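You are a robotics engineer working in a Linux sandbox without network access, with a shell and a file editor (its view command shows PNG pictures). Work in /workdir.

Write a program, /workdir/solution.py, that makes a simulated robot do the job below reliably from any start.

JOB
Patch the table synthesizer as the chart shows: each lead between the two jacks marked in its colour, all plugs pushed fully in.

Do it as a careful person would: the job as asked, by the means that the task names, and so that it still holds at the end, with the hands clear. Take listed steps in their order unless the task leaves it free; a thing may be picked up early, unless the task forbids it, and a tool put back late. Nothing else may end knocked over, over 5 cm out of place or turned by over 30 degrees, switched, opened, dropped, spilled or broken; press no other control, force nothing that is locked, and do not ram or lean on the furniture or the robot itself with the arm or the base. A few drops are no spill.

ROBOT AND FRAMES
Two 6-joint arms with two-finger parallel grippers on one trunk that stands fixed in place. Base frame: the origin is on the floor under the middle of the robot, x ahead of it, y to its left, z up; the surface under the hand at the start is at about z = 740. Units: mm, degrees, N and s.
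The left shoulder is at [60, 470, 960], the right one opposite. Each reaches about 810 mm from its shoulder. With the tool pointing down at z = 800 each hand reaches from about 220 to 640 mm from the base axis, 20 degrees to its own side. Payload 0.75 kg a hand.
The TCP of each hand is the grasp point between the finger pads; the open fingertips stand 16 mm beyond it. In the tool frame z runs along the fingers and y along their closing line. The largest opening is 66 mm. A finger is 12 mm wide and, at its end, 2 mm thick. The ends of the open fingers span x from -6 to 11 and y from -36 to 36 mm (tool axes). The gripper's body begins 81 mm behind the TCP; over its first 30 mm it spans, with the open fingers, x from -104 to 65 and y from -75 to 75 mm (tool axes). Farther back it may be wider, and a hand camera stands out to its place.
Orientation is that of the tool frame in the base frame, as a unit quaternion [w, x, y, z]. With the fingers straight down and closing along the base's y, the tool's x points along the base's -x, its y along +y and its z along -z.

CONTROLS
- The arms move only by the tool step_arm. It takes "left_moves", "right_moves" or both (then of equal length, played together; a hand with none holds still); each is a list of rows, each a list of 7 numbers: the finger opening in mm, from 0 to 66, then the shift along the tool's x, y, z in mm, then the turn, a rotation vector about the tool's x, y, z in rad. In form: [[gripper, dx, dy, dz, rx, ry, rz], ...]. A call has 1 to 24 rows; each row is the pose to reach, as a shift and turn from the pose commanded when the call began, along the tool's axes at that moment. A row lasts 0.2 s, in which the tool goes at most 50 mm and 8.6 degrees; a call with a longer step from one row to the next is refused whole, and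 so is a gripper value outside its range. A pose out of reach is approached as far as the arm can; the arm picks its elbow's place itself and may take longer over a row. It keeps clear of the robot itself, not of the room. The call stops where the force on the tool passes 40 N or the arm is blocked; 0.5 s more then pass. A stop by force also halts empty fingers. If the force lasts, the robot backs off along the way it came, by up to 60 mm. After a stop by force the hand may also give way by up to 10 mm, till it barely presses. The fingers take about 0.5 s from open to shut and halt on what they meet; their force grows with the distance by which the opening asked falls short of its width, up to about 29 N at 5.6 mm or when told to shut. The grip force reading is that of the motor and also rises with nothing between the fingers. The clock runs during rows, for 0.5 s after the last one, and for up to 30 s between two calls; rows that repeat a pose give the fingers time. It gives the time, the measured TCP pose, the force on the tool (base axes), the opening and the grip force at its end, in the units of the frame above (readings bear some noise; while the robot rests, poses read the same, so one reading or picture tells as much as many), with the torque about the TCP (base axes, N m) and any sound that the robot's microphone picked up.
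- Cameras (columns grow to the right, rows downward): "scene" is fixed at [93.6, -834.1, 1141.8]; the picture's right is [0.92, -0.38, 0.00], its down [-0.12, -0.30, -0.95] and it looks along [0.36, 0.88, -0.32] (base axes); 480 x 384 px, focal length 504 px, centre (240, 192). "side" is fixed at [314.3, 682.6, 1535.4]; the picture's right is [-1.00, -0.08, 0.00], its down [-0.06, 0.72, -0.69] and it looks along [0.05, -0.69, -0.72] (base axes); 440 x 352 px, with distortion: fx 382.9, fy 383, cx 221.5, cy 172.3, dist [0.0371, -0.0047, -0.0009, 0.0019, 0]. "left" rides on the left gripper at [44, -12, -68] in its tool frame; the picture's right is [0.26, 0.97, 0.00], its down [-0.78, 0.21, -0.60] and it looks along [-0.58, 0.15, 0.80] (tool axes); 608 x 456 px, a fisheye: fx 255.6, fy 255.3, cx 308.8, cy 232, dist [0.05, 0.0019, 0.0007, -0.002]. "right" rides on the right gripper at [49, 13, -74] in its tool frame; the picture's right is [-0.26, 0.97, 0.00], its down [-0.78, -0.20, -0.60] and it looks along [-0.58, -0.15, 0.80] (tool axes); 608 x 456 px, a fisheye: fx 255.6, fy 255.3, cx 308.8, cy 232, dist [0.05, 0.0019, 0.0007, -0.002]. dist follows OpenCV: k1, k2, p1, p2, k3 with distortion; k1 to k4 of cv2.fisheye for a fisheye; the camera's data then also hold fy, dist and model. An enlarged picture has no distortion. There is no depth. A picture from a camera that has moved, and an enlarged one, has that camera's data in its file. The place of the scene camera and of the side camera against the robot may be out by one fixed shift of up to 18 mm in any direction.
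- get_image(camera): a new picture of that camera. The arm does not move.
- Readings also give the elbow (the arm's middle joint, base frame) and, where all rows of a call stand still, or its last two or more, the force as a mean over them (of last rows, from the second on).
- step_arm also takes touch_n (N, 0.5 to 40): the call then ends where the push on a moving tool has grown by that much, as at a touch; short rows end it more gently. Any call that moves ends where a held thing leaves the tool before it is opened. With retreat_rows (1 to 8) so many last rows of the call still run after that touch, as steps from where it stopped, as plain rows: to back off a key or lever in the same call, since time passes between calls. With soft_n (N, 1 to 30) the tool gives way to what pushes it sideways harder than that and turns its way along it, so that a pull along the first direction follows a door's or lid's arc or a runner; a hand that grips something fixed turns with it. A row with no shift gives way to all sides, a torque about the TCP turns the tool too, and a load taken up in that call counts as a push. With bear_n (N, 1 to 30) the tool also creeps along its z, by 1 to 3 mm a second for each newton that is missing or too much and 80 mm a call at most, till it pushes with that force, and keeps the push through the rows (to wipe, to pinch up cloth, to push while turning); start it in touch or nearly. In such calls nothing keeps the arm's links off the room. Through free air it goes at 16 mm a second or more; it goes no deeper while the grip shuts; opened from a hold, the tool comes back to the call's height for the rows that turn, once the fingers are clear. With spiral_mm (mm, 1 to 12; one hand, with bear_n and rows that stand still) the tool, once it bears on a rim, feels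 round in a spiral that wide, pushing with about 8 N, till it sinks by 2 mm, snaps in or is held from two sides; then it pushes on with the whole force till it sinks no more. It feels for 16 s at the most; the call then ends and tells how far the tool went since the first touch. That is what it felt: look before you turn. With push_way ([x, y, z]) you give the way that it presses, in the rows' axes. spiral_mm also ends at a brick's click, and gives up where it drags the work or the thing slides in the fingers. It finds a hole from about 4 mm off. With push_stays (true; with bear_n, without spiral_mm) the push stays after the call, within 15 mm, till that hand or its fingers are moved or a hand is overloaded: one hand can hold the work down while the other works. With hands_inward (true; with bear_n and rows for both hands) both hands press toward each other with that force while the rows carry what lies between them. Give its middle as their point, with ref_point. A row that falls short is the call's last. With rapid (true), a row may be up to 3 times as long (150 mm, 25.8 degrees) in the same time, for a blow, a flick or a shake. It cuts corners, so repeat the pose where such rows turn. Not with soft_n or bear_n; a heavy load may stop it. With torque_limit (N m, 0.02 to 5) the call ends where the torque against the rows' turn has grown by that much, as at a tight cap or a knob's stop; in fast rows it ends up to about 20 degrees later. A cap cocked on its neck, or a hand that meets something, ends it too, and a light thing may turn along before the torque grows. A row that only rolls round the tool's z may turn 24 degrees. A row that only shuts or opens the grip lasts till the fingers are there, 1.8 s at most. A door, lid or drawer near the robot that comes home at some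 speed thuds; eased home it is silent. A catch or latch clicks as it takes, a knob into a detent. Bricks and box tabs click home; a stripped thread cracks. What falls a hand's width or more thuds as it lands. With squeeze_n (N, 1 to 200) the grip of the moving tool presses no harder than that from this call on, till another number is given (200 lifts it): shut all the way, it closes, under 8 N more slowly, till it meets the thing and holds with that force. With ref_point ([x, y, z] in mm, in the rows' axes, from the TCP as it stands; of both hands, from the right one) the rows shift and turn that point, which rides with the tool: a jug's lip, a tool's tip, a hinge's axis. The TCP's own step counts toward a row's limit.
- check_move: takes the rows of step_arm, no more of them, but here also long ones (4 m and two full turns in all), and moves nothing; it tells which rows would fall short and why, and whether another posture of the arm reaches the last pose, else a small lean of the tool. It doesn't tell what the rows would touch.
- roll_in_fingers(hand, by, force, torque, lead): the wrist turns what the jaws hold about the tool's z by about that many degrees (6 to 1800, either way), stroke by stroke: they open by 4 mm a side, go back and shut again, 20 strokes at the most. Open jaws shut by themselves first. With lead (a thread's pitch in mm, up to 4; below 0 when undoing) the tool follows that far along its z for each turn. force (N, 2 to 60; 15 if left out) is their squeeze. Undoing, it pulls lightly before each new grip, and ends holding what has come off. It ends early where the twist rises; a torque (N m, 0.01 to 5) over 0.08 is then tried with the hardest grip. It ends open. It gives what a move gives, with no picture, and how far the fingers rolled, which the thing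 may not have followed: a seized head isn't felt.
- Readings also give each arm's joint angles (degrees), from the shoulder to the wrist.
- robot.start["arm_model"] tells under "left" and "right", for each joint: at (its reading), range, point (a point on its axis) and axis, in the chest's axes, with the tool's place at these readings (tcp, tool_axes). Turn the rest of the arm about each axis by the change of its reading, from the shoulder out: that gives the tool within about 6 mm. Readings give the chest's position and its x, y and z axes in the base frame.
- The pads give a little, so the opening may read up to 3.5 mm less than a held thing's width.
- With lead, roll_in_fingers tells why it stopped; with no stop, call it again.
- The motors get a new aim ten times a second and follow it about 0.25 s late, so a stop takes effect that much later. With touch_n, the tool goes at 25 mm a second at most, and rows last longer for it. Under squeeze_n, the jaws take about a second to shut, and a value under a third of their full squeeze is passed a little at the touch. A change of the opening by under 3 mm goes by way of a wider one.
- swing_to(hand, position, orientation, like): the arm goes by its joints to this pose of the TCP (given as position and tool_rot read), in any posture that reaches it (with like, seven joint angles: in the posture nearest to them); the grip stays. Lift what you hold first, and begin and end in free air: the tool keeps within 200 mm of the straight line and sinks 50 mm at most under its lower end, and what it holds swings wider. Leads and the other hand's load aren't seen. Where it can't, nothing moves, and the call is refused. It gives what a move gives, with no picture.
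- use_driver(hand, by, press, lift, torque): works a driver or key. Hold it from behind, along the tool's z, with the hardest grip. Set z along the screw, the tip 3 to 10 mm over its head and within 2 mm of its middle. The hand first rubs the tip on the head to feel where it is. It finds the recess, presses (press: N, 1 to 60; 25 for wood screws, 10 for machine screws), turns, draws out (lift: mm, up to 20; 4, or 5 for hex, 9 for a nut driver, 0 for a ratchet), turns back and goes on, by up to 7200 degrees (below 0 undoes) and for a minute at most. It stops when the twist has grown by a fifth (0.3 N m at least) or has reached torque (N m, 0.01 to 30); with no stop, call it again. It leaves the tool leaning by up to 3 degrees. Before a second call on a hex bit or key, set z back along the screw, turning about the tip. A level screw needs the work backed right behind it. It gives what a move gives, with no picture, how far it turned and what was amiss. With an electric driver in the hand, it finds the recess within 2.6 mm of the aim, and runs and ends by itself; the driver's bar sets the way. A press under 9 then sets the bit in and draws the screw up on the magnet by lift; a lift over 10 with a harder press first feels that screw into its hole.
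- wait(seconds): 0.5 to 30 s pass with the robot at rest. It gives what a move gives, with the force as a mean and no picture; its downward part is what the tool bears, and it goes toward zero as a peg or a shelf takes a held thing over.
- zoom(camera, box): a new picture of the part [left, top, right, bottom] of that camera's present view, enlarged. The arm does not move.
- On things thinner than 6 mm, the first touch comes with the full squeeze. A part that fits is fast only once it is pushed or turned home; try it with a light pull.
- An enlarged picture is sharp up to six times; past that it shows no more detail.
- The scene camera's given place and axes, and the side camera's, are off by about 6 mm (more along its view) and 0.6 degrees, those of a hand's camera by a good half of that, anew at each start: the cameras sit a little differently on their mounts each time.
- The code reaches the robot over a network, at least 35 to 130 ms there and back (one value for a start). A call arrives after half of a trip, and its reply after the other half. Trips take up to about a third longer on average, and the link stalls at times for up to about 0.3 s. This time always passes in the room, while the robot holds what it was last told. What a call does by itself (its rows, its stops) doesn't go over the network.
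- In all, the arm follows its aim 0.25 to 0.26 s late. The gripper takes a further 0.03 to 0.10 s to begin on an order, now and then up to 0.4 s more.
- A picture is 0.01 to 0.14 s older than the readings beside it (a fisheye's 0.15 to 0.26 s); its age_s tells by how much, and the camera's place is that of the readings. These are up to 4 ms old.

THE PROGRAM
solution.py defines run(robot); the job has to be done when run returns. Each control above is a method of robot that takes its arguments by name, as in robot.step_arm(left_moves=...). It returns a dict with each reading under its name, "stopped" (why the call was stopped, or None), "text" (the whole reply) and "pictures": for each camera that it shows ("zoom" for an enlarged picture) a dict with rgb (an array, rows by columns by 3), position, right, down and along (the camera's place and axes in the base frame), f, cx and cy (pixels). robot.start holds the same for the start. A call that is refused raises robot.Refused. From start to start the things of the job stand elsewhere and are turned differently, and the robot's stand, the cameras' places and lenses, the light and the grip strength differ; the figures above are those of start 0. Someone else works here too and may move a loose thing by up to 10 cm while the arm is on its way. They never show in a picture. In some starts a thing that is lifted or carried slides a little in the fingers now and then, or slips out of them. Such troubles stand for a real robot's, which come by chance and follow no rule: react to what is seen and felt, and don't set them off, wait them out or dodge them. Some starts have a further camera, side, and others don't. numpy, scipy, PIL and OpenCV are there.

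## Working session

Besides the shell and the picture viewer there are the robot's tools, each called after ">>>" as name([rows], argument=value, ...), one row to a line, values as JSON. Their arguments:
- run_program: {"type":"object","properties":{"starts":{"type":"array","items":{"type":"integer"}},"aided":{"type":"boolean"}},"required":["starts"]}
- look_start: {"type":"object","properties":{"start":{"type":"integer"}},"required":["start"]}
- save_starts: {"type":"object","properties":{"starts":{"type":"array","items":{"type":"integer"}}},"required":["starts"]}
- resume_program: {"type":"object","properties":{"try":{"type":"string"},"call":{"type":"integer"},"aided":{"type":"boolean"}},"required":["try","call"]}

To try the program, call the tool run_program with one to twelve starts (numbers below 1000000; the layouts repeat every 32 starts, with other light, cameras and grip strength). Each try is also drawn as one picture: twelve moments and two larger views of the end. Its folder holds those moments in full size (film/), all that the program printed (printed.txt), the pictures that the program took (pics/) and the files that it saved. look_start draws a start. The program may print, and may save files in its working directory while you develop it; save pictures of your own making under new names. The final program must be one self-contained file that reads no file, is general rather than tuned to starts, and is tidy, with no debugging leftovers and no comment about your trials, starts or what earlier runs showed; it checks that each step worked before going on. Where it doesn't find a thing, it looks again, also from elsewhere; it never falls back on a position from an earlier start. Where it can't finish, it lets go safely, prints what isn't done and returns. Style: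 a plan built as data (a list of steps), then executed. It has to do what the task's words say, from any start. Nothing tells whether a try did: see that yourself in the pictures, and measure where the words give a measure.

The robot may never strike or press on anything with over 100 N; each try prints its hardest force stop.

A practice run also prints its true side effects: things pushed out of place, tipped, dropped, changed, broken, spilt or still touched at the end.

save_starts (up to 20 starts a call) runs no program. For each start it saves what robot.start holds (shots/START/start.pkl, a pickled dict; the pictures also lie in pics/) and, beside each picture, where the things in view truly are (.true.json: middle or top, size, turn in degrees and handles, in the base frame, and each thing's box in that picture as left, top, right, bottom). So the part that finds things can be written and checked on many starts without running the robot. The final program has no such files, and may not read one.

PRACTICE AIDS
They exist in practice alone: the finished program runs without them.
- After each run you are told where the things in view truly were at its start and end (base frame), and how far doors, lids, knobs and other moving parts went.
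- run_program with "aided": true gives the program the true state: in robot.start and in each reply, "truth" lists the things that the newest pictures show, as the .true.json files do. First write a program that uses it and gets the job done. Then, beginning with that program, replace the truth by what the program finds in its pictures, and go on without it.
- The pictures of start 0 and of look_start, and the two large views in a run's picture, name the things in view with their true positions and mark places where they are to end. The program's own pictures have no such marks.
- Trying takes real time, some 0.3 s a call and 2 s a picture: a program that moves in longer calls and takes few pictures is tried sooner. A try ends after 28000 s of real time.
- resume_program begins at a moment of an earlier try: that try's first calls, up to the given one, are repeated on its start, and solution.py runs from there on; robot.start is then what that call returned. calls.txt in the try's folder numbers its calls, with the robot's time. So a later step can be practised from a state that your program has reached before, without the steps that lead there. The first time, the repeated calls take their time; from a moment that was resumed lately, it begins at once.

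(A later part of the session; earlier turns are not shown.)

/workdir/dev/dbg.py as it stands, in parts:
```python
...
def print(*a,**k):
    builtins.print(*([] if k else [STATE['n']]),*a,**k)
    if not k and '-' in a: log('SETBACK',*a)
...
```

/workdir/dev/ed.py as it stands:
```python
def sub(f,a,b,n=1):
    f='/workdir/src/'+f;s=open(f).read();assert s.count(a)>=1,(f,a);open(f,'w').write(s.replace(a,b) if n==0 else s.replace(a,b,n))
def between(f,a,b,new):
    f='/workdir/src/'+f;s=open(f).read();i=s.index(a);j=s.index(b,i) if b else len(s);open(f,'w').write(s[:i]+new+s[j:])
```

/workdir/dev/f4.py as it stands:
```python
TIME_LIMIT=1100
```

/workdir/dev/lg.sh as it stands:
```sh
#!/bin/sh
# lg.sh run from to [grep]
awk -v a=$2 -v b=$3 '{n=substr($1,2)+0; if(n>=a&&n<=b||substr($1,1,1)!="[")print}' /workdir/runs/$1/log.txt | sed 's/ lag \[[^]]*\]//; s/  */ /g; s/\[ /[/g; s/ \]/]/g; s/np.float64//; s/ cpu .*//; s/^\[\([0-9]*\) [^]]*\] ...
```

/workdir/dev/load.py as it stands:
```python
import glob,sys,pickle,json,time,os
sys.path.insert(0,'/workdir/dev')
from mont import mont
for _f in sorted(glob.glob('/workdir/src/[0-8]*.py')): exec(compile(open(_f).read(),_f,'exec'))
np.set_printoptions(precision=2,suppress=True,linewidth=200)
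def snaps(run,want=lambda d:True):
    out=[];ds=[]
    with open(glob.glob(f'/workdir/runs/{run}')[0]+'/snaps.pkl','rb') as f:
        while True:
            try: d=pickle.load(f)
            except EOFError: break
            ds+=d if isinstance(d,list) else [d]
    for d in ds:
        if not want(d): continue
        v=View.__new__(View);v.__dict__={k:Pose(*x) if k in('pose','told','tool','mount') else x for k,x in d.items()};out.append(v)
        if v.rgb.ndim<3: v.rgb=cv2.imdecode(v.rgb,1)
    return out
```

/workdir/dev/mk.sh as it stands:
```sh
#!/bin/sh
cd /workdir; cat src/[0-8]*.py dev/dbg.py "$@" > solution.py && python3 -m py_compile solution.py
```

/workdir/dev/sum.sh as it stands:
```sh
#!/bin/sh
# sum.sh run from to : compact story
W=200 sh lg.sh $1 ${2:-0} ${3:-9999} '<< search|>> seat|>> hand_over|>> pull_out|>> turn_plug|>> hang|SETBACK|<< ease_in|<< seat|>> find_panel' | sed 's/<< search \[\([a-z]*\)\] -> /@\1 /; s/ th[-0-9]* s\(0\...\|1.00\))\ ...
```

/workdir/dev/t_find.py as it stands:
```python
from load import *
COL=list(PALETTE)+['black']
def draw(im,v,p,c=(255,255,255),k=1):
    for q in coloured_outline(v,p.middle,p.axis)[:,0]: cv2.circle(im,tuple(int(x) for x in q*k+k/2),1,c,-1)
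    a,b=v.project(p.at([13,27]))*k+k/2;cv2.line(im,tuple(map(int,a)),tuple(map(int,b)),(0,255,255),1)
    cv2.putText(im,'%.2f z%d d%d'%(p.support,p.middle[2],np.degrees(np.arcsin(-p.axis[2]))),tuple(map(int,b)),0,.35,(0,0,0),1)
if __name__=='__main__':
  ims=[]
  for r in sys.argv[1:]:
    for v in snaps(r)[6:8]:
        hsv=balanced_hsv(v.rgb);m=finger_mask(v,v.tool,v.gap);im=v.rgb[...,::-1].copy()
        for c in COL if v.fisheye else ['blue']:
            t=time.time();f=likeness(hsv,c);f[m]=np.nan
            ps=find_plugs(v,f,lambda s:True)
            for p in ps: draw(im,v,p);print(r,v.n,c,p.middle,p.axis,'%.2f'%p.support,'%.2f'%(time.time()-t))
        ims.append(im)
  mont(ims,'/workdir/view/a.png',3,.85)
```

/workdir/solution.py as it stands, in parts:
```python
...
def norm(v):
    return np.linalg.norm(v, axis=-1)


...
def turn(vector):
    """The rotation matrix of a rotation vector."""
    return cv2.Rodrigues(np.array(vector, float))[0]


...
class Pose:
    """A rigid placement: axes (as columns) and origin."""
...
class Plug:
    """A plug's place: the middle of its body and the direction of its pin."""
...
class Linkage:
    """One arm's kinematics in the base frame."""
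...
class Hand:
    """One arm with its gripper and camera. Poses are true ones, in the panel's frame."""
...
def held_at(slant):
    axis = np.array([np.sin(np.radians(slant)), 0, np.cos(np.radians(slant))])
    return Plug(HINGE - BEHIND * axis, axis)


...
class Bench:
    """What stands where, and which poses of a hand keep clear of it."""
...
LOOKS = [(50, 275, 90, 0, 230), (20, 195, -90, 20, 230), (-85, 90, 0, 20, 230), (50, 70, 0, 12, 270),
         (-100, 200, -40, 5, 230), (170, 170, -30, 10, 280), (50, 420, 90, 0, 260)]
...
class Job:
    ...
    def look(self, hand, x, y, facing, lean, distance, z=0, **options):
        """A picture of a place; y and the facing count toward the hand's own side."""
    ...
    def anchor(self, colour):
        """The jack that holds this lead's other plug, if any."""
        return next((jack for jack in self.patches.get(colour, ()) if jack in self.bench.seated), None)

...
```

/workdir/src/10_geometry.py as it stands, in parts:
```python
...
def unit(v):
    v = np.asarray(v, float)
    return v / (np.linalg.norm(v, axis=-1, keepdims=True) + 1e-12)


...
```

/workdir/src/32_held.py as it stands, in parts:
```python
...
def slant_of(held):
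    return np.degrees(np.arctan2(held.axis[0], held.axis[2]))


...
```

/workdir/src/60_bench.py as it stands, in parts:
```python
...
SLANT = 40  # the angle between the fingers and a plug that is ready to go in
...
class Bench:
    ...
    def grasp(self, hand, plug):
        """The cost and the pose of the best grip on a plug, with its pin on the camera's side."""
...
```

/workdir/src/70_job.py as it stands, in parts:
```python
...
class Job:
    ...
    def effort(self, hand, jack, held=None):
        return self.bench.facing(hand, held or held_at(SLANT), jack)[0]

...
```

```bash
cd /workdir/dev && cat > t_mock.py <<'E'
# kinematic dry run with perception stubbed
import os,sys,pickle,numpy as np
os.makedirs('/tmp/mock',exist_ok=True);os.chdir('/tmp/mock')
G={};exec(compile(open('/workdir/solution.py').read(),'/workdir/solution.py','exec'),G);globals().update({k:v for k,v in G.items() if k not in('print',)})
G['WATCH']=0;G['dump']=lambda:None
S=pickle.load(open('/workdir/shots/2/start.pkl','rb'))
class R:
    class Refused(Exception): pass
    def __init__(s):
        s.start=S;s.r={k:v for k,v in S.items()};s.r['text']='snap'
    def step_arm(s,**k):
        for h in('left','right'):
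            if h+'_moves' in k:
                rows=np.array(k[h+'_moves']);assert len(rows)<=24
                d=np.diff(np.r_[np.zeros((1,7)),rows],axis=0);assert norm(d[:,1:4]).max()<=50
                P=Pose(Rotation.from_quat(np.roll(s.r[h+'_tool_rot'],-1)).as_matrix(),s.r[h+'_position'])@Pose(turn(rows[-1,4:]),rows[-1,1:4])
                s.r[h+'_tool_rot']=np.roll(Rotation.from_matrix(P.R).as_quat(),1);s.r[h+'_position']=P.p;s.r[h+'_finger_gap']=max(rows[-1,0],10.6);s.r['clock']+=.2*len(rows)+.7
        return dict(s.r)
    def get_image(s,camera): return S
    def zoom(s,camera,box): return {'pictures':{'zoom':S['pictures'][camera]}}
PAT=dict(red=(0,8),yellow=(1,12),pink=(3,5),green=(6,9),blue=(11,16),purple=(7,17),black=(19,20),orange=(15,21))
AT=dict(blue=(-35,250),yellow=(40,280),black=(100,250),pink=(195,210),green=(-60,-260),red=(0,-240),orange=(60,-280),purple=(170,-270))
Linkage.lags=lambda s,q:np.zeros((2,6));Linkage.give=lambda s,q,f:0*q
Hand.take_bearings=lambda *a:True;Hand.find_fingertips=lambda s:True
Job.held_plug=lambda s,h,e:held_at(float(rng.uniform(34,47)));Job.sight=lambda s,h,p,c:p;Job.survey=lambda s,h:None
def rc(s): s.patches=PAT
Job.read_chart=rc
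G['standing_in']=lambda v,f,j,h:np.exp(-h**2)
def search(s,c):
    a=s.anchor(c)
    if a is None: p=Plug([*AT[c],-49],[0,-np.sign(AT[c][1]),0])
    else:
        w=s.whereabouts[c];sd=np.sign(w[1]);p=Plug([w[0],sd*205,-33],[0,sd*.6,-.8])
    h=s.hands[int(p.middle[1]<0)];s.look(h,*LOOKS[1],opening=66);return h,p
Job.search=search
_f=Bench.facing;_i=Job.__init__
def facing(s,h,held,j,a=None):
    r=_f(s,h,held,j,a)
    if sys._getframe(1).f_code.co_name in('enter','pull_out'): OUT.append('%d%s%s(%.0f)'%(j,h.name[0],r[1],r[0]))
    return r
Bench.facing=facing
def init(s,r): _i(s,r);s.calibration.state[:4]=PAN
Job.__init__=init
rng=np.random.default_rng(0)
for PAN in eval(sys.argv[1]):
    OUT=[];r=R();G['run'](r);print(PAN,'%.0f s'%r.r['clock'],*OUT)
E
cd ..; sh dev/mk.sh dev/f4.py; cd dev; time (python3 t_mock.py "[(446,4,795,.09),(374,13,795,-.05),(375,80,795,.15),(375,-80,795,.15)]" & python3 t_mock.py "[(471,-81,795,.09),(480,80,795,-.15),(480,80,795,.15),(480,-80,795,-.15)]"; wait); grep -A12 Traceback /tmp/mock/log.txt | head -30
```

```text
533 EXC
(446, 4, 795, 0.09) 802 s 8r12(0) 5r24(0) 5l-18(0) 0l-6(0) 1l-12(0) 12l-6(0) 5l-18(0) 3l-12(0) 9r12(0) 6r12(0) 11l-18(0) 16l-30(2) 17r6(0) 7r12(0) 10l-6(0) 10r6(0) 20r6(0) 19r6(0) 21r6(0) 15r12(0)
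1048 EXC
(374, 13, 795, -0.05) 781 s 8r12(0) 0r54(2) 1l0(0) 12l-6(0) 5l-12(0) 3l0(0) 9r12(0) 6r12(0) 11l-18(0) 16l0(0) 17r12(0) 7r12(0) 10l0(0) 10r6(0) 20r6(0) 19r12(0) 21r12(0) 15r12(0)
1581 EXC
(375, 80, 795, 0.15) 804 s 8r12(0) 5r30(0) 5l-12(0) 0l6(0) 1l6(0) 12l-6(0) 5l-6(0) 3l-12(0) 9r12(0) 6r24(0) 11l-18(0) 16l6(0) 17r12(0) 7r18(0) 10l0(0) 10r6(0) 20r12(0) 19r12(0) 21r12(0) 15r12(0)
2097 EXC
(375, -80, 795, 0.15) 779 s 8r12(0) 0r12(0) 1l-18(0) 12l-24(0) 5l-18(0) 3l-18(0) 9r12(0) 6r12(0) 11l-18(0) 16l-66(6) 17r-12(0) 7r12(0) 10l0(0) 10r6(0) 20r72(1) 19r0(0) 21r72(1) 15r12(0)
552 EXC
(471, -81, 795, 0.09) 826 s 8r12(0) 0r24(0) 1l-18(0) 13l-48(1) 13r6(0) 12r6(0) 5l-18(0) 3l-18(0) 9r12(0) 6r12(0) 11l-18(0) 14l-36(2) 14r6(0) 16r0(1) 17r0(0) 7r12(0) 10l-6(0) 10r6(0) 20r-6(0) 19r0(0) 21r54(1) 15r6(0)
795 patch green - the jack is out of reach
822 patch green - the jack is out of reach
849 patch green - the jack is out of reach
1219 EXC
(480, 80, 795, -0.15) 1025 s 19r12(0) 19l-18(0) 0l12(0) 8l-6(0) 1l12(0) 12l-6(0) 5l0(0) 3l12(0) 9rNone(inf) 9rNone(inf) 9rNone(inf) 19r-18(0) 19l30(0) 6l30(0) 9l30(0) 11l6(0) 16l6(0) 17r12(0) 15r12(0) 15l-6(0) 7l6(0) 15l-12(0) 15r12(0) 20r12(0) 19r12(0) 21r12(0) 15r12(0)
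1781 EXC
(480, 80, 795, 0.15) 844 s 19r12(0) 19l-18(0) 0l0(0) 8l-12(0) 1l-6(0) 12l-6(0) 5l-12(0) 3l-6(0) 19r12(0) 19l-18(0) 6l-6(0) 9l0(0) 11l-18(0) 16l-12(1) 17r12(0) 7r36(1) 15l-18(0) 15r12(0) 20r12(0) 19r12(0) 21r6(0) 15r12(0)
1941 patch pink - the plug is out of reach
1945 patch pink - the plug is out of reach
1949 patch pink - the plug is out of reach
1953 patch pink - the plug is out of reach
2291 EXC
(480, -80, 795, -0.15) 770 s 8r12(0) 0r36(0) 1l-18(0) 9l-12(0) 9r12(0) 12r12(0) 9r12(0) 6r12(0) 11l-18(0) 14l-30(1) 14r12(0) 16r12(0) 17r6(0) 7r12(0) 10l0(0) 10r6(0) 20r0(0) 19r6(0) 21r6(0) 15r12(0)
[533 0.0 4] Traceback (most recent call last):
  File "/workdir/solution.py", line 1672, in run
    try: _run(Spy(robot))
         ~~~~^^^^^^^^^^^^
  File "/workdir/solution.py", line 1578, in run
    execute(robot, job, patching)
    ~~~~~~~^^^^^^^^^^^^^^^^^^^^^^
  File "/workdir/solution.py", line 1562, in execute
    worked.append(step(*arguments))
                  ~~~~^^^^^^^^^^^^
  File "/workdir/solution.py", line 1657, in g
    r=f(s,*a,**k)
  File "/workdir/solution.py", line 1633, in g
--
[1219 0.0 11] Traceback (most recent call last):
  File "/workdir/solution.py", line 1672, in run
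    try: _run(Spy(robot))
         ~~~~^^^^^^^^^^^^
  File "/workdir/solution.py", line 1578, in run
    execute(robot, job, patching)
    ~~~~~~~^^^^^^^^^^^^^^^^^^^^^^
  File "/workdir/solution.py", line 1562, in execute
    worked.append(step(*arguments))
                  ~~~~^^^^^^^^^^^^
  File "/workdir/solution.py", line 1657, in g
    r=f(s,*a,**k)
  File "/workdir/solution.py", line 1633, in g
--
[1781 0.0 16] Traceback (most recent call last):
  File "/workdir/solution.py", line 1672, in run
real	0m21.193s
user	0m39.924s
sys	0m0.409s
```

```bash
cd /workdir/dev && grep -A40 Traceback /tmp/mock/log.txt | grep -B6 Error | head -9; python3 - <<'E'
from ed import *
between('70_job.py','    def effort(','    def jack_for','''    def effort(self, hand, jack, held=None):
        """The cost of seating a plug in this jack, should it slip a little the worse way."""
        return self.bench.facing(hand, held_at((slant_of(held) if held else SLANT) - 2), jack)[0]

''')
from load import *
for s in range(32):
    class R: start=pickle.load(open(f'/workdir/shots/{s}/start.pkl','rb'))
    job=Job(R);job.calibration.state[:3]=2000,0,795.5
    T={(t['name'],tuple(t['centre'])):t for f in glob.glob(f'/workdir/shots/{s}/pics/*.true.json') for t in json.load(open(f))['things']}
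    out=[]
    for c in('pink','purple','green'):
        L=[t for (n,_),t in T.items() if n==c+' patch lead']
        for (n,p),t in T.items():
            if n==c+' plug' and L:
                p=np.array(p);ax=unit((p-L[0]['centre'])*[1,1,0]);h=job.hands[int(p[1]<0)]
                out.append('%s%s %.0f'%(c[:2],p[:2].astype(int).tolist(),job.bench.grasp(h,Plug(p-[2000,0,795.5],ax))[0]))
    print(s,*out)
E
```

```text
  File "/workdir/solution.py", line 875, in picture
    return View(self.robot.zoom(camera=self.name, box=box)["pictures"]["zoom"], self.lens.pose)
                ~~~~~~~~~~~~~~~^^^^^^^^^^^^^^^^^^^^^^^^^^^
  File "/workdir/solution.py", line 1594, in f
    ex=[l for l in r['text'].split('\n') if not l.startswith(('clock','left_','right_','chest','left joints','right joints'))]
                   ~^^^^^^^^
KeyError: 'text'
--
  File "/workdir/solution.py", line 875, in picture
0 pi[596, 229] 3 pi[634, 226] 5 pu[598, -180] 4 pu[636, -185] 9 gr[303, -225] 3 gr[336, -243] 4
1 pi[559, 397] 3 pi[596, 392] 3 pu[576, -118] 5 pu[614, -125] 13 gr[301, -148] 3 gr[354, -147] 3
2 pi[629, 194] 5 pi[666, 192] 12 pu[616, -233] 3 pu[652, -219] 7 gr[364, -233] 3 gr[402, -231] 3
3 pi[604, 235] 3 pi[642, 231] 5 pu[635, -302] 3 pu[670, -289] 5 gr[340, -289] 3 gr[378, -288] 3
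4 pi[638, 306] 4 pi[653, 308] 4 pu[641, -221] 5 pu[679, -220] 12 gr[339, -196] 3 gr[374, -211] 4
5 pi[559, 204] 3 pi[595, 191] 3 pu[600, -268] 3 pu[638, -273] 4 gr[307, -324] 3 gr[327, -292] 3
6 pi[649, 282] 4 pi[686, 290] 11 pu[697, -207] 16 pu[733, -217] inf gr[376, -265] 3 gr[414, -270] 3
7 pi[626, 286] 4 pi[660, 302] 7 pu[569, -227] 3 pu[607, -226] 4 gr[317, -214] 3 gr[355, -215] 3
8 pi[589, 313] 3 pi[625, 301] 3 pu[569, -191] 3 pu[607, -196] 4 gr[298, -234] 3 gr[336, -229] 3
9 pi[650, 343] 4 pi[685, 359] 8 pu[599, -195] 4 pu[628, -200] 7 gr[332, -201] 3 gr[370, -200] 3
10 pi[605, 366] 3 pi[640, 350] 3 pu[543, -111] 3 pu[581, -114] 7 gr[319, -22] 3 gr[356, -30] 3
11 pi[665, 249] 9 pi[696, 271] inf pu[591, -271] 3 pu[629, -269] 4 gr[338, -262] 3 gr[375, -255] 3
12 pi[572, 205] 3 pi[609, 196] 4 pu[587, -307] 3 pu[619, -287] 3 gr[315, -310] 3 gr[352, -305] 3
13 pi[578, 329] 3 pi[593, 341] 3 pu[635, -118] 10 pu[673, -114] inf gr[282, -74] 3 gr[320, -72] 3
14 pi[580, 210] 3 pi[611, 233] 5 pu[583, -258] 3 pu[617, -275] 3 gr[304, -247] 3 gr[342, -241] 3
15 pi[594, 241] 3 pi[624, 263] 5 pu[594, -211] 4 pu[630, -223] 7 gr[319, -236] 3 gr[357, -241] 3
16 pi[652, 253] 4 pi[688, 241] 10 pu[601, -123] 7 pu[639, -124] 16 gr[352, -135] 3 gr[389, -127] 3
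17 pi[549, 378] 3 pi[586, 376] 3 pu[571, -146] 4 pu[606, -158] 9 gr[289, -168] 3 gr[327, -175] 3
18 pi[642, 254] 4 pi[679, 249] 8 pu[617, -248] 3 pu[654, -245] 5 gr[359, -271] 3 gr[394, -285] 3
19 pi[551, 266] 3 pi[589, 267] 3 pu[549, -272] 3 pu[587, -277] 3 gr[312, -263] 3 gr[348, -274] 3
20 pi[655, 176] 9 pi[693, 172] 19 pu[588, -345] 3 pu[625, -335] 3 gr[334, -350] 3 gr[371, -358] 3
21 pi[649, 255] 4 pi[681, 233] 7 pu[580, -199] 3 pu[617, -195] 5 gr[321, -281] 3 gr[359, -281] 3
22 pi[590, 318] 3 pi[627, 309] 3 pu[584, -171] 3 pu[622, -170] 6 gr[310, -203] 3 gr[347, -211] 3
23 pi[641, 281] 3 pi[675, 265] 6 pu[645, -212] 6 pu[681, -203] 10 gr[368, -238] 3 gr[406, -237] 3
24 pi[656, 156] 9 pi[693, 152] inf pu[544, -280] 3 pu[581, -272] 3 gr[291, -318] 3 gr[325, -334] 4
25 pi[541, 347] 3 pi[578, 355] 3 pu[608, -226] 3 pu[630, -227] 4 gr[309, -236] 3 gr[346, -230] 3
26 pi[558, 284] 3 pi[592, 304] 3 pu[571, -180] 3 pu[605, -162] 5 gr[305, -229] 3 gr[342, -239] 3
27 pi[640, 153] 6 pi[676, 142] 18 pu[639, -368] 3 pu[677, -363] 5 gr[351, -313] 3 gr[388, -322] 3
28 pi[559, 183] 3 pi[596, 188] 4 pu[604, -254] 3 pu[642, -260] 5 gr[311, -284] 3 gr[349, -288] 3
29 pi[657, 168] 9 pi[695, 162] 22 pu[610, -346] 3 pu[647, -334] 4 gr[336, -303] 4 gr[369, -322] 4
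30 pi[607, 242] 3 pi[645, 242] 6 pu[606, -229] 4 pu[644, -235] 7 gr[336, -226] 3 gr[370, -243] 3
31 pi[600, 263] 3 pi[638, 265] 4 pu[561, -247] 3 pu[595, -230] 3 gr[311, -229] 3 gr[347, -241] 4
```

```bash
cd /workdir/dev && sed -i "s/return {'pictures'/return {'text':'','pictures'/" t_mock.py; cd ..; sh dev/mk.sh dev/f4.py; cd dev; python3 t_mock.py "[(446,4,795,.09),(480,80,795,-.15)]"
```

```text
538 All leads are patched.
(446, 4, 795, 0.09) 811 s 8r12(0) 5r24(0) 5l-18(0) 0l-6(0) 1l-12(0) 12l-6(0) 5l-18(0) 3l-12(0) 9r12(0) 6r12(0) 11l-18(0) 16l-30(2) 17r6(0) 7r12(0) 10l-6(0) 10r6(0) 20r6(0) 19r6(0) 21r6(0) 15r12(0)
1127 All leads are patched.
(480, 80, 795, -0.15) 884 s 19r12(0) 19l-18(0) 0l12(0) 8l0(0) 1l12(0) 12l-6(0) 5l6(0) 3l12(0) 19r12(0) 19l-18(0) 6l6(0) 9l0(0) 11l-6(0) 16l6(0) 17r12(0) 15r12(0) 15l-6(0) 7l12(0) 15l-6(0) 15r12(0) 20r12(0) 19r12(0) 21r12(0) 15r12(0)
```

>>> run_program(starts=[38,45,56,66])

```text
start 38: the program ran to its end; ended at 1128 s after 872 calls; force stops 2, the hardest at 40 N; side effects: none; picture: runs/018_start38/film.png
truly, at the start (base frame, mm): red patch lead middle [513.0, -332.0, 743.0]; red plug middle [480.0, -240.0, 746.0], turned -176.0 degrees; red plug middle [513.0, -238.0, 746.0], turned 30.0 degrees; yellow patch lead middle [449.0, 344.0, 743.0]; yellow plug middle [471.0, 250.0, 746.0], turned 57.0 degrees; yellow plug middle [506.0, 266.0, 746.0], turned 157.0 degrees; pink patch lead middle [647.0, 379.0, 743.0]; pink plug middle [649.0, 282.0, 746.0], turned 28.0 degrees; pink plug middle [686.0, 290.0, 746.0], turned 174.0 degrees; green patch lead middle [382.0, -362.0, 743.0]; green plug middle [376.0, -265.0, 746.0], turned 13.0 degrees; green plug middle [414.0, -270.0,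 746.0], turned 161.0 degrees; purple patch lead middle [690.0, -304.0, 743.0]; purple plug middle [697.0, -207.0, 746.0], turned 140.0 degrees; purple plug middle [733.0, -217.0, 746.0], turned 5.0 degrees; blue patch lead middle [374.0, 348.0, 743.0]
truly, at the end (base frame, mm): red patch lead middle [558.0, 139.0, 808.0]; red plug middle [542.0, 242.0, 747.0], turned -122.0 degrees; red plug middle [520.0, 42.0, 809.0], turned 44.0 degrees; yellow patch lead middle [526.0, 70.0, 836.0]; yellow plug middle [491.0, 154.0, 807.0], turned 162.0 degrees; yellow plug middle [519.0, -14.0, 807.0], turned -75.0 degrees; pink patch lead middle [439.0, 128.0, 854.0]; pink plug middle [489.0, 98.0, 807.0], turned 179.0 degrees; pink plug middle [427.0, 156.0, 807.0], turned -5.0 degrees; green patch lead middle [401.0, -21.0, 843.0]; green plug middle [351.0, -78.0, 746.0], turned 6.0 degrees; green plug middle [456.0, 43.0, 807.0], turned 6.0 degrees; purple patch lead middle [460.0, 15.0, 840.0]; purple plug middle [485.0, -69.0, 809.0], turned 1.0 degrees; purple plug middle [393.0, 53.0, 764.0], turned 143.0 degrees; blue patch lead middle [492.0, -1.0, 871.0]
104 patch red - the fingers stand 4.5 mm apart, which is not a plug
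137 patch red - the plug lies askew in the fingers
159 patch red - the left hand was stopped on its way
180 patch red - the left hand was stopped on its way
239 patch yellow - the plug is out of reach
371 patch green - the plug lies askew in the fingers
560 patch blue - the left hand was stopped on its way
579 patch blue - the plug is not where it was seen
599 patch blue - the right hand was stopped on its way
720 patch purple - the fingers stand 7.6 mm apart, which is not a plug
743 patch purple - the lead could not be lifted
763 patch purple - the lead could not be lifted
782 patch purple - the lead could not be lifted
835 patch black - the lead could not be lifted
868 patch black - the plug is not where it was seen
872 Not patched: red, orange, purple, black

start 45: the program ran to its end; ended at 894 s after 725 calls; force stops 0; side effects: none; picture: runs/018_start45/film.png
truly, at the start (base frame, mm): red patch lead middle [408.0, -265.0, 743.0]; red plug middle [387.0, -171.0, 746.0], turned 130.0 degrees; red plug middle [425.0, -170.0, 746.0], turned 22.0 degrees; yellow patch lead middle [373.0, 416.0, 743.0]; yellow plug middle [369.0, 319.0, 746.0], turned 46.0 degrees; yellow plug middle [407.0, 325.0, 746.0], turned 137.0 degrees; pink patch lead middle [548.0, 420.0, 746.0]; pink plug middle [577.0, 329.0, 746.0], turned 175.0 degrees; pink plug middle [593.0, 341.0, 747.0], turned -111.0 degrees; green patch lead middle [306.0, -168.0, 743.0]; green plug middle [282.0, -74.0, 746.0], turned 24.0 degrees; green plug middle [320.0, -72.0, 746.0], turned 172.0 degrees; purple patch lead middle [665.0, -211.0, 743.0]; purple plug middle [635.0, -118.0, 746.0], turned 162.0 degrees; purple plug middle [673.0, -114.0, 746.0], turned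 27.0 degrees; blue patch lead middle [315.0, 442.0, 743.0]
truly, at the end (base frame, mm): red patch lead middle [536.0, 148.0, 836.0]; red plug middle [496.0, 200.0, 807.0], turned 23.0 degrees; red plug middle [496.0, 88.0, 807.0], turned 43.0 degrees; yellow patch lead middle [505.0, 116.0, 851.0]; yellow plug middle [464.0, 200.0, 807.0], turned -172.0 degrees; yellow plug middle [496.0, 32.0, 807.0], turned -100.0 degrees; pink patch lead middle [446.0, 172.0, 889.0]; pink plug middle [464.0, 144.0, 807.0], turned 3.0 degrees; pink plug middle [400.0, 200.0, 807.0], turned 15.0 degrees; green patch lead middle [489.0, 130.0, 871.0]; green plug middle [432.0, 144.0, 807.0], turned 8.0 degrees; green plug middle [464.0, 88.0, 807.0], turned 17.0 degrees; purple patch lead middle [453.0, 70.0, 855.0]; purple plug middle [465.0, -24.0, 807.0], turned -13.0 degrees; purple plug middle [400.0, 143.0, 807.0], turned -126.0 degrees; blue patch lead middle [475.0, 51.0, 850.0]
381 patch blue - the fingers stand 0.0 mm apart, which is not a plug
604 patch black - the plug is not where it was seen
725 All leads are patched.

start 56: the program ran to its end; ended at 1113 s after 818 calls; force stops 0; side effects: synth tone knob was changed; synth filter knob was changed; picture: runs/018_start56/film.png
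truly, at the start (base frame, mm): red patch lead middle [371.0, -349.0, 743.0]; red plug middle [371.0, -252.0, 746.0], turned 72.0 degrees; red plug middle [409.0, -260.0, 746.0], turned 39.0 degrees; yellow patch lead middle [393.0, 327.0, 743.0]; yellow plug middle [361.0, 236.0, 746.0], turned 41.0 degrees; yellow plug middle [399.0, 230.0, 746.0], turned 108.0 degrees; pink patch lead middle [684.0, 249.0, 743.0]; pink plug middle [656.0, 156.0, 746.0], turned 9.0 degrees; pink plug middle [693.0, 152.0, 746.0], turned 156.0 degrees; green patch lead middle [267.0, -412.0, 743.0]; green plug middle [291.0, -318.0, 746.0], turned -24.0 degrees; green plug middle [325.0, -334.0, 746.0], turned -23.0 degrees; purple patch lead middle [584.0, -369.0, 743.0]; purple plug middle [544.0, -280.0, 746.0], turned 169.0 degrees; purple plug middle [581.0, -272.0, 746.0], turned 34.0 degrees; blue patch lead middle [309.0, 295.0, 743.0]
truly, at the end (base frame, mm): red patch lead middle [475.0, 64.0, 830.0]; red plug middle [435.0, 117.0, 807.0], turned -8.0 degrees; red plug middle [436.0, 5.0, 807.0], turned -1.0 degrees; yellow patch lead middle [448.0, 32.0, 834.0]; yellow plug middle [403.0, 116.0, 807.0], turned 161.0 degrees; yellow plug middle [436.0, -51.0, 807.0], turned -69.0 degrees; pink patch lead middle [692.0, 250.0, 743.0]; pink plug middle [654.0, 156.0, 746.0], turned 11.0 degrees; pink plug middle [739.0, 158.0, 746.0], turned 171.0 degrees; green patch lead middle [451.0, -262.0, 753.0]; green plug middle [540.0, -227.0, 746.0], turned 135.0 degrees; green plug middle [496.0, -227.0, 749.0], turned 169.0 degrees; purple patch lead middle [437.0, -263.0, 770.0]; purple plug middle [475.0, -249.0, 746.0], turned -152.0 degrees; purple plug middle [449.0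, -268.0, 747.0], turned -102.0 degrees; blue patch lead middle [411.0, -41.0, 850.0]
201 patch pink - no loose plug was found within reach
227 patch pink - the fingers stand 0.0 mm apart, which is not a plug
257 patch pink - the plug is not where it was seen
276 patch pink - the plug is not where it was seen
328 patch green - the plug lies askew in the fingers
375 patch green - the plug lies askew in the fingers
427 patch green - the plug lies askew in the fingers
475 patch green - the plug lies askew in the fingers
583 patch purple - the plug lies askew in the fingers
621 patch purple - the plug lies askew in the fingers
678 patch purple - the fingers stand 6.2 mm apart, which is not a plug
734 patch purple - the plug lies askew in the fingers
750 patch black - the plug is not where it was seen
793 patch black - the fingers stand 2.2 mm apart, which is not a plug
814 patch black - the plug is not where it was seen
818 Not patched: orange, green, purple, pink, black

start 66: the program ran to its end; ended at 1150 s after 838 calls; force stops 3, the hardest at 40 N; side effects: none; picture: runs/018_start66/film.png
truly, at the start (base frame, mm): red patch lead middle [494.0, -340.0, 743.0]; red plug middle [444.0, -259.0, 746.0], turned 140.0 degrees; red plug middle [479.0, -243.0, 746.0], turned 46.0 degrees; yellow patch lead middle [457.0, 396.0, 743.0]; yellow plug middle [447.0, 300.0, 746.0], turned 54.0 degrees; yellow plug middle [484.0, 303.0, 746.0], turned 121.0 degrees; pink patch lead middle [650.0, 288.0, 743.0]; pink plug middle [629.0, 194.0, 746.0], turned 13.0 degrees; pink plug middle [666.0, 192.0, 746.0], turned 160.0 degrees; green patch lead middle [388.0, -327.0, 743.0]; green plug middle [364.0, -233.0, 746.0], turned 24.0 degrees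; green plug middle [402.0, -231.0, 746.0], turned 172.0 degrees; purple patch lead middle [668.0, -315.0, 743.0]; purple plug middle [616.0, -233.0, 746.0], turned 177.0 degrees; purple plug middle [652.0, -219.0, 746.0], turned 42.0 degrees; blue patch lead middle [362.0, 337.0, 743.0]
truly, at the end (base frame, mm): red patch lead middle [460.0, 86.0, 825.0]; red plug middle [458.0, 27.0, 807.0], turned 43.0 degrees; red plug middle [436.0, 137.0, 807.0], turned 20.0 degrees; yellow patch lead middle [384.0, 191.0, 804.0]; yellow plug middle [405.0, 131.0, 807.0], turned -35.0 degrees; yellow plug middle [431.0, 241.0, 748.0], turned 41.0 degrees; pink patch lead middle [501.0, 238.0, 747.0]; pink plug middle [447.0, 222.0, 746.0], turned -178.0 degrees; pink plug middle [408.0, 194.0, 747.0], turned 122.0 degrees; green patch lead middle [420.0, -2.0, 837.0]; green plug middle [385.0, 70.0, 807.0], turned -24.0 degrees; purple patch lead middle [414.0, 4.0, 858.0]; purple plug middle [448.0, -89.0, 807.0], turned 2.0 degrees; purple plug middle [353.0, 64.0, 807.0], turned -147.0 degrees; blue patch lead middle [362.0, 337.0, 743.0]; blue plug middle [348.0, 240.0, 746.0], turned 147.0 degrees
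45 patch pink - the fingers stand 0.0 mm apart, which is not a plug
61 patch pink - the fingers stand 0.0 mm apart, which is not a plug
76 patch pink - the fingers stand 0.0 mm apart, which is not a plug
127 patch pink - the plug lies askew in the fingers
145 patch blue - the fingers stand 0.0 mm apart, which is not a plug
160 patch blue - the fingers stand 0.0 mm apart, which is not a plug
175 patch blue - the fingers stand 0.0 mm apart, which is not a plug
190 patch blue - the fingers stand 0.0 mm apart, which is not a plug
418 patch red - the lead could not be lifted
450 patch red - the lead could not be lifted
555 patch yellow - the fingers stand 0.0 mm apart, which is not a plug
581 patch yellow - the plug lies askew in the fingers
610 patch yellow - the plug lies askew in the fingers
672 patch yellow - the plug lies askew in the fingers
838 Not patched: yellow, blue, pink
```

```bash
cd /workdir/dev; for s in 66 56; do echo "== $s"; sh sum.sh 018_start$s; done
```

```text
== 66
0 FINDPANEL 16 FINDPANEL
39 @pink [l, [186 171 -48] [-0.09 -0.99 -0.07] 0.88 45 SETBACK patch pink - the fingers stand 0.0 mm apart, which is not a plug
54 @pink [l, [192 170 -48] [-0.05 -1. -0.05] 0.88 61 SETBACK patch pink - the fingers stand 0.0 mm apart, which is not a plug
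70 @pink [l, [195 169 -48] [-0.03 -1. -0.06] 0.88 76 SETBACK patch pink - the fingers stand 0.0 mm apart, which is not a plug
85 @pink [l, [198 169 -48] [0.01 -1. -0.06] 0.87 turn hang 108 >> seat [l, [6. 0.6 7.1] [0.71 0. 0.7] th45 s0.49), 5, pink] 110 FINDPANEL T 127 SETBACK patch pink - the plug lies askew in the fingers
139 @blue [l, [-65 247 -48] [-0. -1. 0.08] 0.95 145 SETBACK patch blue - the fingers stand 0.0 mm apart, which is not a plug
154 @blue [l, [-63 247 -48] [-0. -1. 0.09] 0.95 160 SETBACK patch blue - the fingers stand 0.0 mm apart, which is not a plug
169 @blue [l, [-64 247 -48] [0. -1. 0.08] 0.95 175 SETBACK patch blue - the fingers stand 0.0 mm apart, which is not a plug
184 @blue [l, [-66 247 -48] [-0.02 -1. 0.09] 0.94 190 SETBACK patch blue - the fingers stand 0.0 mm apart, which is not a plug
199 @black [l, [107 248 -46] [0.23 -0.93 -0.28] 0.86 turn 208 FINDPANEL 217 RELAY hang T 232 pull7r hang 246 >> seat [r, [4.4 -0. 9.] [0.63 -0.01 0.78] th39 s0.55), 20, black] T OK
262 @black [r, [100 -252 -48] [-0.45 -0.89 0.08] 0.71 turn 277 >> seat [r, [5.7 -0. 7.1] [0.69 0. 0.73] th43 s0.55), 19, black] T OK
294 @orange [r, [51 -278 -49] [0.21 0.98 0.02] 0.96 turn hang 313 >> seat [r, [5.8 -0.1 6.6] [0.71 -0. 0.71] th45 s0.57), 21, orange] T OK
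331 @orange [r, [69 -209 -48] [-0.89 -0.45 0.09] 0.89 turn 347 >> seat [r, [6.8 0. 11] [0.64 -0. 0.77] th40 s0.63), 15, orange] T OK
365 @red [r, [-27 -266 -47] [-0.25 0.96 -0.13] 0.89 turn hang 385 >> seat [r, [5.3 -0.2 9.5] [0.73 -0.01 0.68] th47 s0.59), 8, red] T OK
409 @red None 409 pull8l hang 418 SETBACK patch red - the lead could not be lifted
435 @red [r, [46 51 27] [-0.02 -0.04 -1.] 0.92 hang 450 SETBACK patch red - the lead could not be lifted
465 @red [r, [12 24 12] [-0.01 -0.07 -1.] 0.91 hang 480 >> seat [r, [8.1 -0.3 7.1] [0.54 -0.08 0.84] th33 s0.42), 8, red] 482 FINDPANEL T OK
515 @red [r, [59 -118 6.] [0.59 -0.81 -0.] 0.78 turn 531 >> seat [r, [6. -0.1 7.6] [0.64 0. 0.77] th40 s0.64), 0, red] T OK
548 @yellow [l, [91 298 -44] [-0.05 -0.92 -0.39] 0.88 555 SETBACK patch yellow - the fingers stand 0.0 mm apart, which is not a plug
564 @yellow [l, [91 298 -44] [-0.08 -0.92 -0.38] 0.88 turn 581 SETBACK patch yellow - the plug lies askew in the fingers
594 @yellow [l, [11 233 -46] [-0.97 -0.15 -0.22] 0.84 turn 610 SETBACK patch yellow - the plug lies askew in the fingers
623 @yellow [l, [6. 239 -45] [-0.93 -0.19 -0.32] 0.89 hang 639 >> seat [l, [4.2 0.6 7.2] [0.63 -0. 0.78] th39 s0.50), 1, yellow] T OK
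655 @yellow [l, [90 257 -45] [0.87 0.39 -0.32] 0.93 turn 672 SETBACK patch yellow - the plug lies askew in the fingers
685 @green [r, [-57 -215 -48] [0.16 0.98 -0.1] 0.93 turn hang 705 >> seat [r, [5.7 -0. 6.5] [0.67 -0.01 0.75] th42 s0.60), 9, green] T OK
721 @green [r, [43 -191 -32] [-0.14 -0.55 -0.82] 0.86 turn 738 >> seat [r, [4.7 -0.2 8.6] [0.71 -0.01 0.71] th45 s0.60), 6, green] T OK
756 @purple [r, [152 -259 -48] [-0.18 0.98 0.05] 0.89 turn hang 777 >> seat [r, [6.5 -0.3 10] [0.74 -0.01 0.67] th48 s0.57), 17, purple] F T OK
805 @purple [r, [48 -207 -35] [-0.52 -0.47 -0.71] 0.92 turn 822 >> seat [r, [6.1 -0.2 9.1] [0.69 -0.01 0.72] th44 s0.58), 7, purple] T OK 
== 56
0 FINDPANEL 16 FINDPANEL
38 @red [r, [17 -239 -48] [0.19 0.98 -0.09] 0.90 turn hang 58 >> seat [r, [6.6 -0. 7.3] [0.65 -0. 0.76] th41 s0.58), 8, red] T OK
74 @red [r, [56 -191 -33] [-0.19 -0.57 -0.8] 0.82 84 >> seat [r, [4.6 -0.1 11] [0.75 0. 0.66] th49 s0.56), 0, red] T OK
102 @yellow [l, [-17 266 -49] [-0.13 -0.99 0.04] 0.87 turn 111 FINDPANEL hang 124 >> seat [l, [6.9 -0.1 9.9] [0.65 -0.01 0.76] th41 s0.65), 1, yellow] T OK
140 @yellow [l, [71 219 -36] [-0.34 0.65 -0.68] 0.93 151 >> seat [l, [6.5 -0. 5.8] [0.56 -0.03 0.83] th34 s0.65), 12, yellow] T OK
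201 @pink None 201 SETBACK patch pink - no loose plug was found within reach
219 @pink [l, [297 173 -43] [0.39 -0.81 -0.43] 0.83 227 SETBACK patch pink - the fingers stand 0.0 mm apart, which is not a plug
254 @pink [l, [196 -2.2 19] [0.37 0.61 -0.7] 0.66 257 SETBACK patch pink - the plug is not where it was seen
273 @pink [l, [197 0.6 16] [0.37 0.61 -0.7] 0.67 276 SETBACK patch pink - the plug is not where it was seen
283 @green [r, [-130 -311 -48] [0.44 0.9 0.07] 0.90 turn hang 303 >> seat [r, [5.8 -0. 8.] [0.64 -0. 0.77] th40 s0.58), 9, green] F F 328 SETBACK patch green - the plug lies askew in the fingers
342 @green [r, [17 -225 -48] [-0.71 -0.7 0.05] 0.83 turn hang 360 >> seat [r, [6. -0.1 7.4] [0.65 -0. 0.76] th40 s0.63), 9, green] F 375 SETBACK patch green - the plug lies askew in the fingers
388 @green [r, [-15 -245 -38] [-0.81 -0.02 -0.59] 0.78 turn hang 412 >> seat [r, [9. -0.1 14] [0.66 -0.01 0.75] th41 s0.58), 9, green] F 427 SETBACK patch green - the plug lies askew in the fingers
440 @green [r, [-8.8 -234 -48] [-0.99 0.05 -0.09] 0.93 turn hang 460 >> seat [r, [5.9 -0.2 7.3] [0.67 -0. 0.74] th42 s0.64), 9, green] F 475 SETBACK patch green - the plug lies askew in the fingers
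488 @blue [l, [-105 227 -47] [-0.09 -0.98 -0.15] 0.88 turn hang 508 >> seat [l, [5.9 -0.1 8.1] [0.62 0. 0.78] th38 s0.68), 11, blue] T OK
525 @blue [l, [60 220 -40] [0.72 0.46 -0.52] 0.84 turn 540 >> seat [l, [6.1 0.1 7.8] [0.65 -0. 0.76] th40 s0.63), 16, blue] T OK
559 @purple [r, [128 -251 -48] [-0.23 0.97 0.09] 0.87 turn turn 583 SETBACK patch purple - the plug lies askew in the fingers
596 @purple [r, [-3.7 -239 -49] [-1. -0.06 0.] 0.91 turn hang 616 >> seat [r, [6. -0.2 4.4] [0.72 -0.01 0.69] th46 s0.68), 17, purple] 621 SETBACK patch purple - the plug lies askew in the fingers
634 @purple [r, [58 -265 -47] [-0.84 -0.53 -0.12] 0.82 turn hang 654 >> seat [r, [5.6 -0.8 5.8] [0.68 0.1 0.73] th43 s0.52), 17, purple] F F 678 SETBACK patch purple - the fingers stand 6.2 mm apart, which is not a plug
688 @purple [r, [24 -214 -46] [0.85 0.45 -0.28] 0.92 turn hang 709 >> seat [r, [5.9 -0.3 9.7] [0.62 -0. 0.79] th38 s0.62), 17, purple] F F 734 SETBACK patch purple - the plug lies askew in the fingers
748 @black [l, [114 266 -47] [-0.38 -0.92 0.12] 0.80 750 SETBACK patch black - the plug is not where it was seen
757 @black [l, [112 265 -40] [-0.21 -0.83 -0.52] 0.74 turn 772 RELAY hang T 787 pull7r 793 SETBACK patch black - the fingers stand 2.2 mm apart, which is not a plug
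811 @black [r, [-55 84 25] [-0.31 0.06 -0.95] 0.58 814 SETBACK patch black - the plug is not where it was seen 
```

```bash
cd /workdir/dev && W=200 sh lg.sh 018_start66 0 46 'bearings|finger|sight|grasp|order|\{.*\}.*\{|^4[0-9] . move'; python3 show.py 018_start66 6 41 57 141
```

```text
3 l bearings True [12.9 5.2 6.] [-3.65 4.53 -1.41] [50] panel [429.6 -4.9 795.4] 2.79
5 l bearings True [0.2 1.6 -0.4] [-0.23 -0. -0.03] (0.5, 1.5) panel [429.7 -7.4 795.5] 2.8
6 << find_fingertips [] -> True
8 l bearings True [-2.9 -3. -0.5] [-0.41 0.1 -0.2] (0.5, 1.5) panel [423.8 -14.2 796.4] 2.78
10 l bearings True [4.6 -3.2 1.8] [0.08 -0.54 0.3] (0.5, 1.5) panel [432.1 -9.5 796.8] 3.66
12 l bearings True [-0. 3.3 -0.5] [-0.12 0.1 0.] (0.5, 1.5) panel [437.9 -9.3 796.6] 4.11
19 r bearings True [-11.3 -9.4 0.1] [-3.27 -2.23 0.02] [50] panel [451.5 -4. 796.5] 5.16
21 r bearings True [-0.1 0.1 -0.3] [-0.06 -0.13 0.05] (0.5, 1.5) panel [452. -4.1 796.5] 5.04
22 << find_fingertips [] -> True
24 r bearings True [0.2 -0. 0.3] [-0.16 -0.26 0.05] (0.5, 1.5) panel [453. -3.8 796.7] 4.91
26 r bearings True [0.8 -0.3 0.1] [0.09 0.1 -0.16] (0.5, 1.5) panel [453.1 -3.6 796.6] 4.55
28 r bearings True [0.2 0. -0.2] [0.13 -0.04 0.03] (0.5, 1.5) panel [453. -3.5 796.7] 4.67
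35 {'orange': array([49.79, -280.52, -49.5]), 'yellow': array([70.77, 303.61, -49.5]), 'blue': array([-67. , 245.09, -49.5]), 'black': array([107.54, 240.47, -49.5]), 'pink': array([206.38, 185.27, -4
35 << order [] -> [pink, blue, black, orange, red, yellow, green, purple]
38 l bearings False [0. 0. 0.] [0. 0. 0.] (0.5, 1.5) panel [453. -3.5 796.7] 4.67
39 << grasp [l, Plug([186.6 171.3 -48.6] [-0.09 -0.99 -0.07] th-127 s0.88)] -> [9.2, Pose([187. 177. -38.] z[0.21 -0.18 -0.96])]
39 << grasp [r, Plug([186.6 171.3 -48.6] [-0.09 -0.99 -0.07] th-127 s0.88)] -> [inf, None]
39 << grasp [l, Plug([224.1 166.3 -48.7] [-0.09 -0.99 -0.07] th-126 s0.84)] -> [9.5, Pose([223. 173. -37.] z[0.36 -0.19 -0.91])]
39 << grasp [r, Plug([224.1 166.3 -48.7] [-0.09 -0.99 -0.07] th-126 s0.84)] -> [inf, None]
39 << grasp [l, Plug([186.6 171.3 -48.6] [-0.09 -0.99 -0.07] th-127 s0.88)] -> [9.2, Pose([187. 177. -38.] z[0.21 -0.18 -0.96])]
41 l move [184.3 178.7 -14.7] err [1.9 0.5 2.2] [0.3 0.1 0.3] F [0.6, -0.8, 2.4] gap 31.9 0.1 strain 0.0 {'rest': 1, 'opening': 32}
42 << sight [l, Plug([186.6 171.3 -48.6] [-0.09 -0.99 -0.07] th-127 s0.88), pink] -> Plug([185.7 170.9 -49.4] [-0.12 -0.99 -0.1] th-129 s0.95)
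42 << grasp [l, Plug([185.7 170.9 -49.4] [-0.12 -0.99 -0.1] th-129 s0.95)] -> [14.2, Pose([185. 175. -37.] z[0.28 0. -0.96])]
43 l move [183.6 170.8 -30.9] err [0.6 -0.9 -0.4] [-0.2 0.2 0.1] F [-7.0, 3.8, 2.0] gap 21.1 0.0 strain 0.0 {'opening': 21, 'pace': 12}
44 l move [188.3 171.5 -47.8] err [0.3 -0.3 0.] [0.1 0.1 -0.2] F [-6.7, 5.1, 1.1] gap 21.1 0.1 strain 0.0 {'pace': 8, 'push': array([0., 0., 0.])}
45 l move [190.8 170.9 -47.6] err [0. 0. 0.] [0. 0. 0.] F [1.4, -1.4, 1.8] gap 0.0 21.3 strain 0.0 {'opening': 0, 'squeeze_n': 200}
45 SETBACK patch pink - the fingers stand 0.0 mm apart, which is not a plug
```

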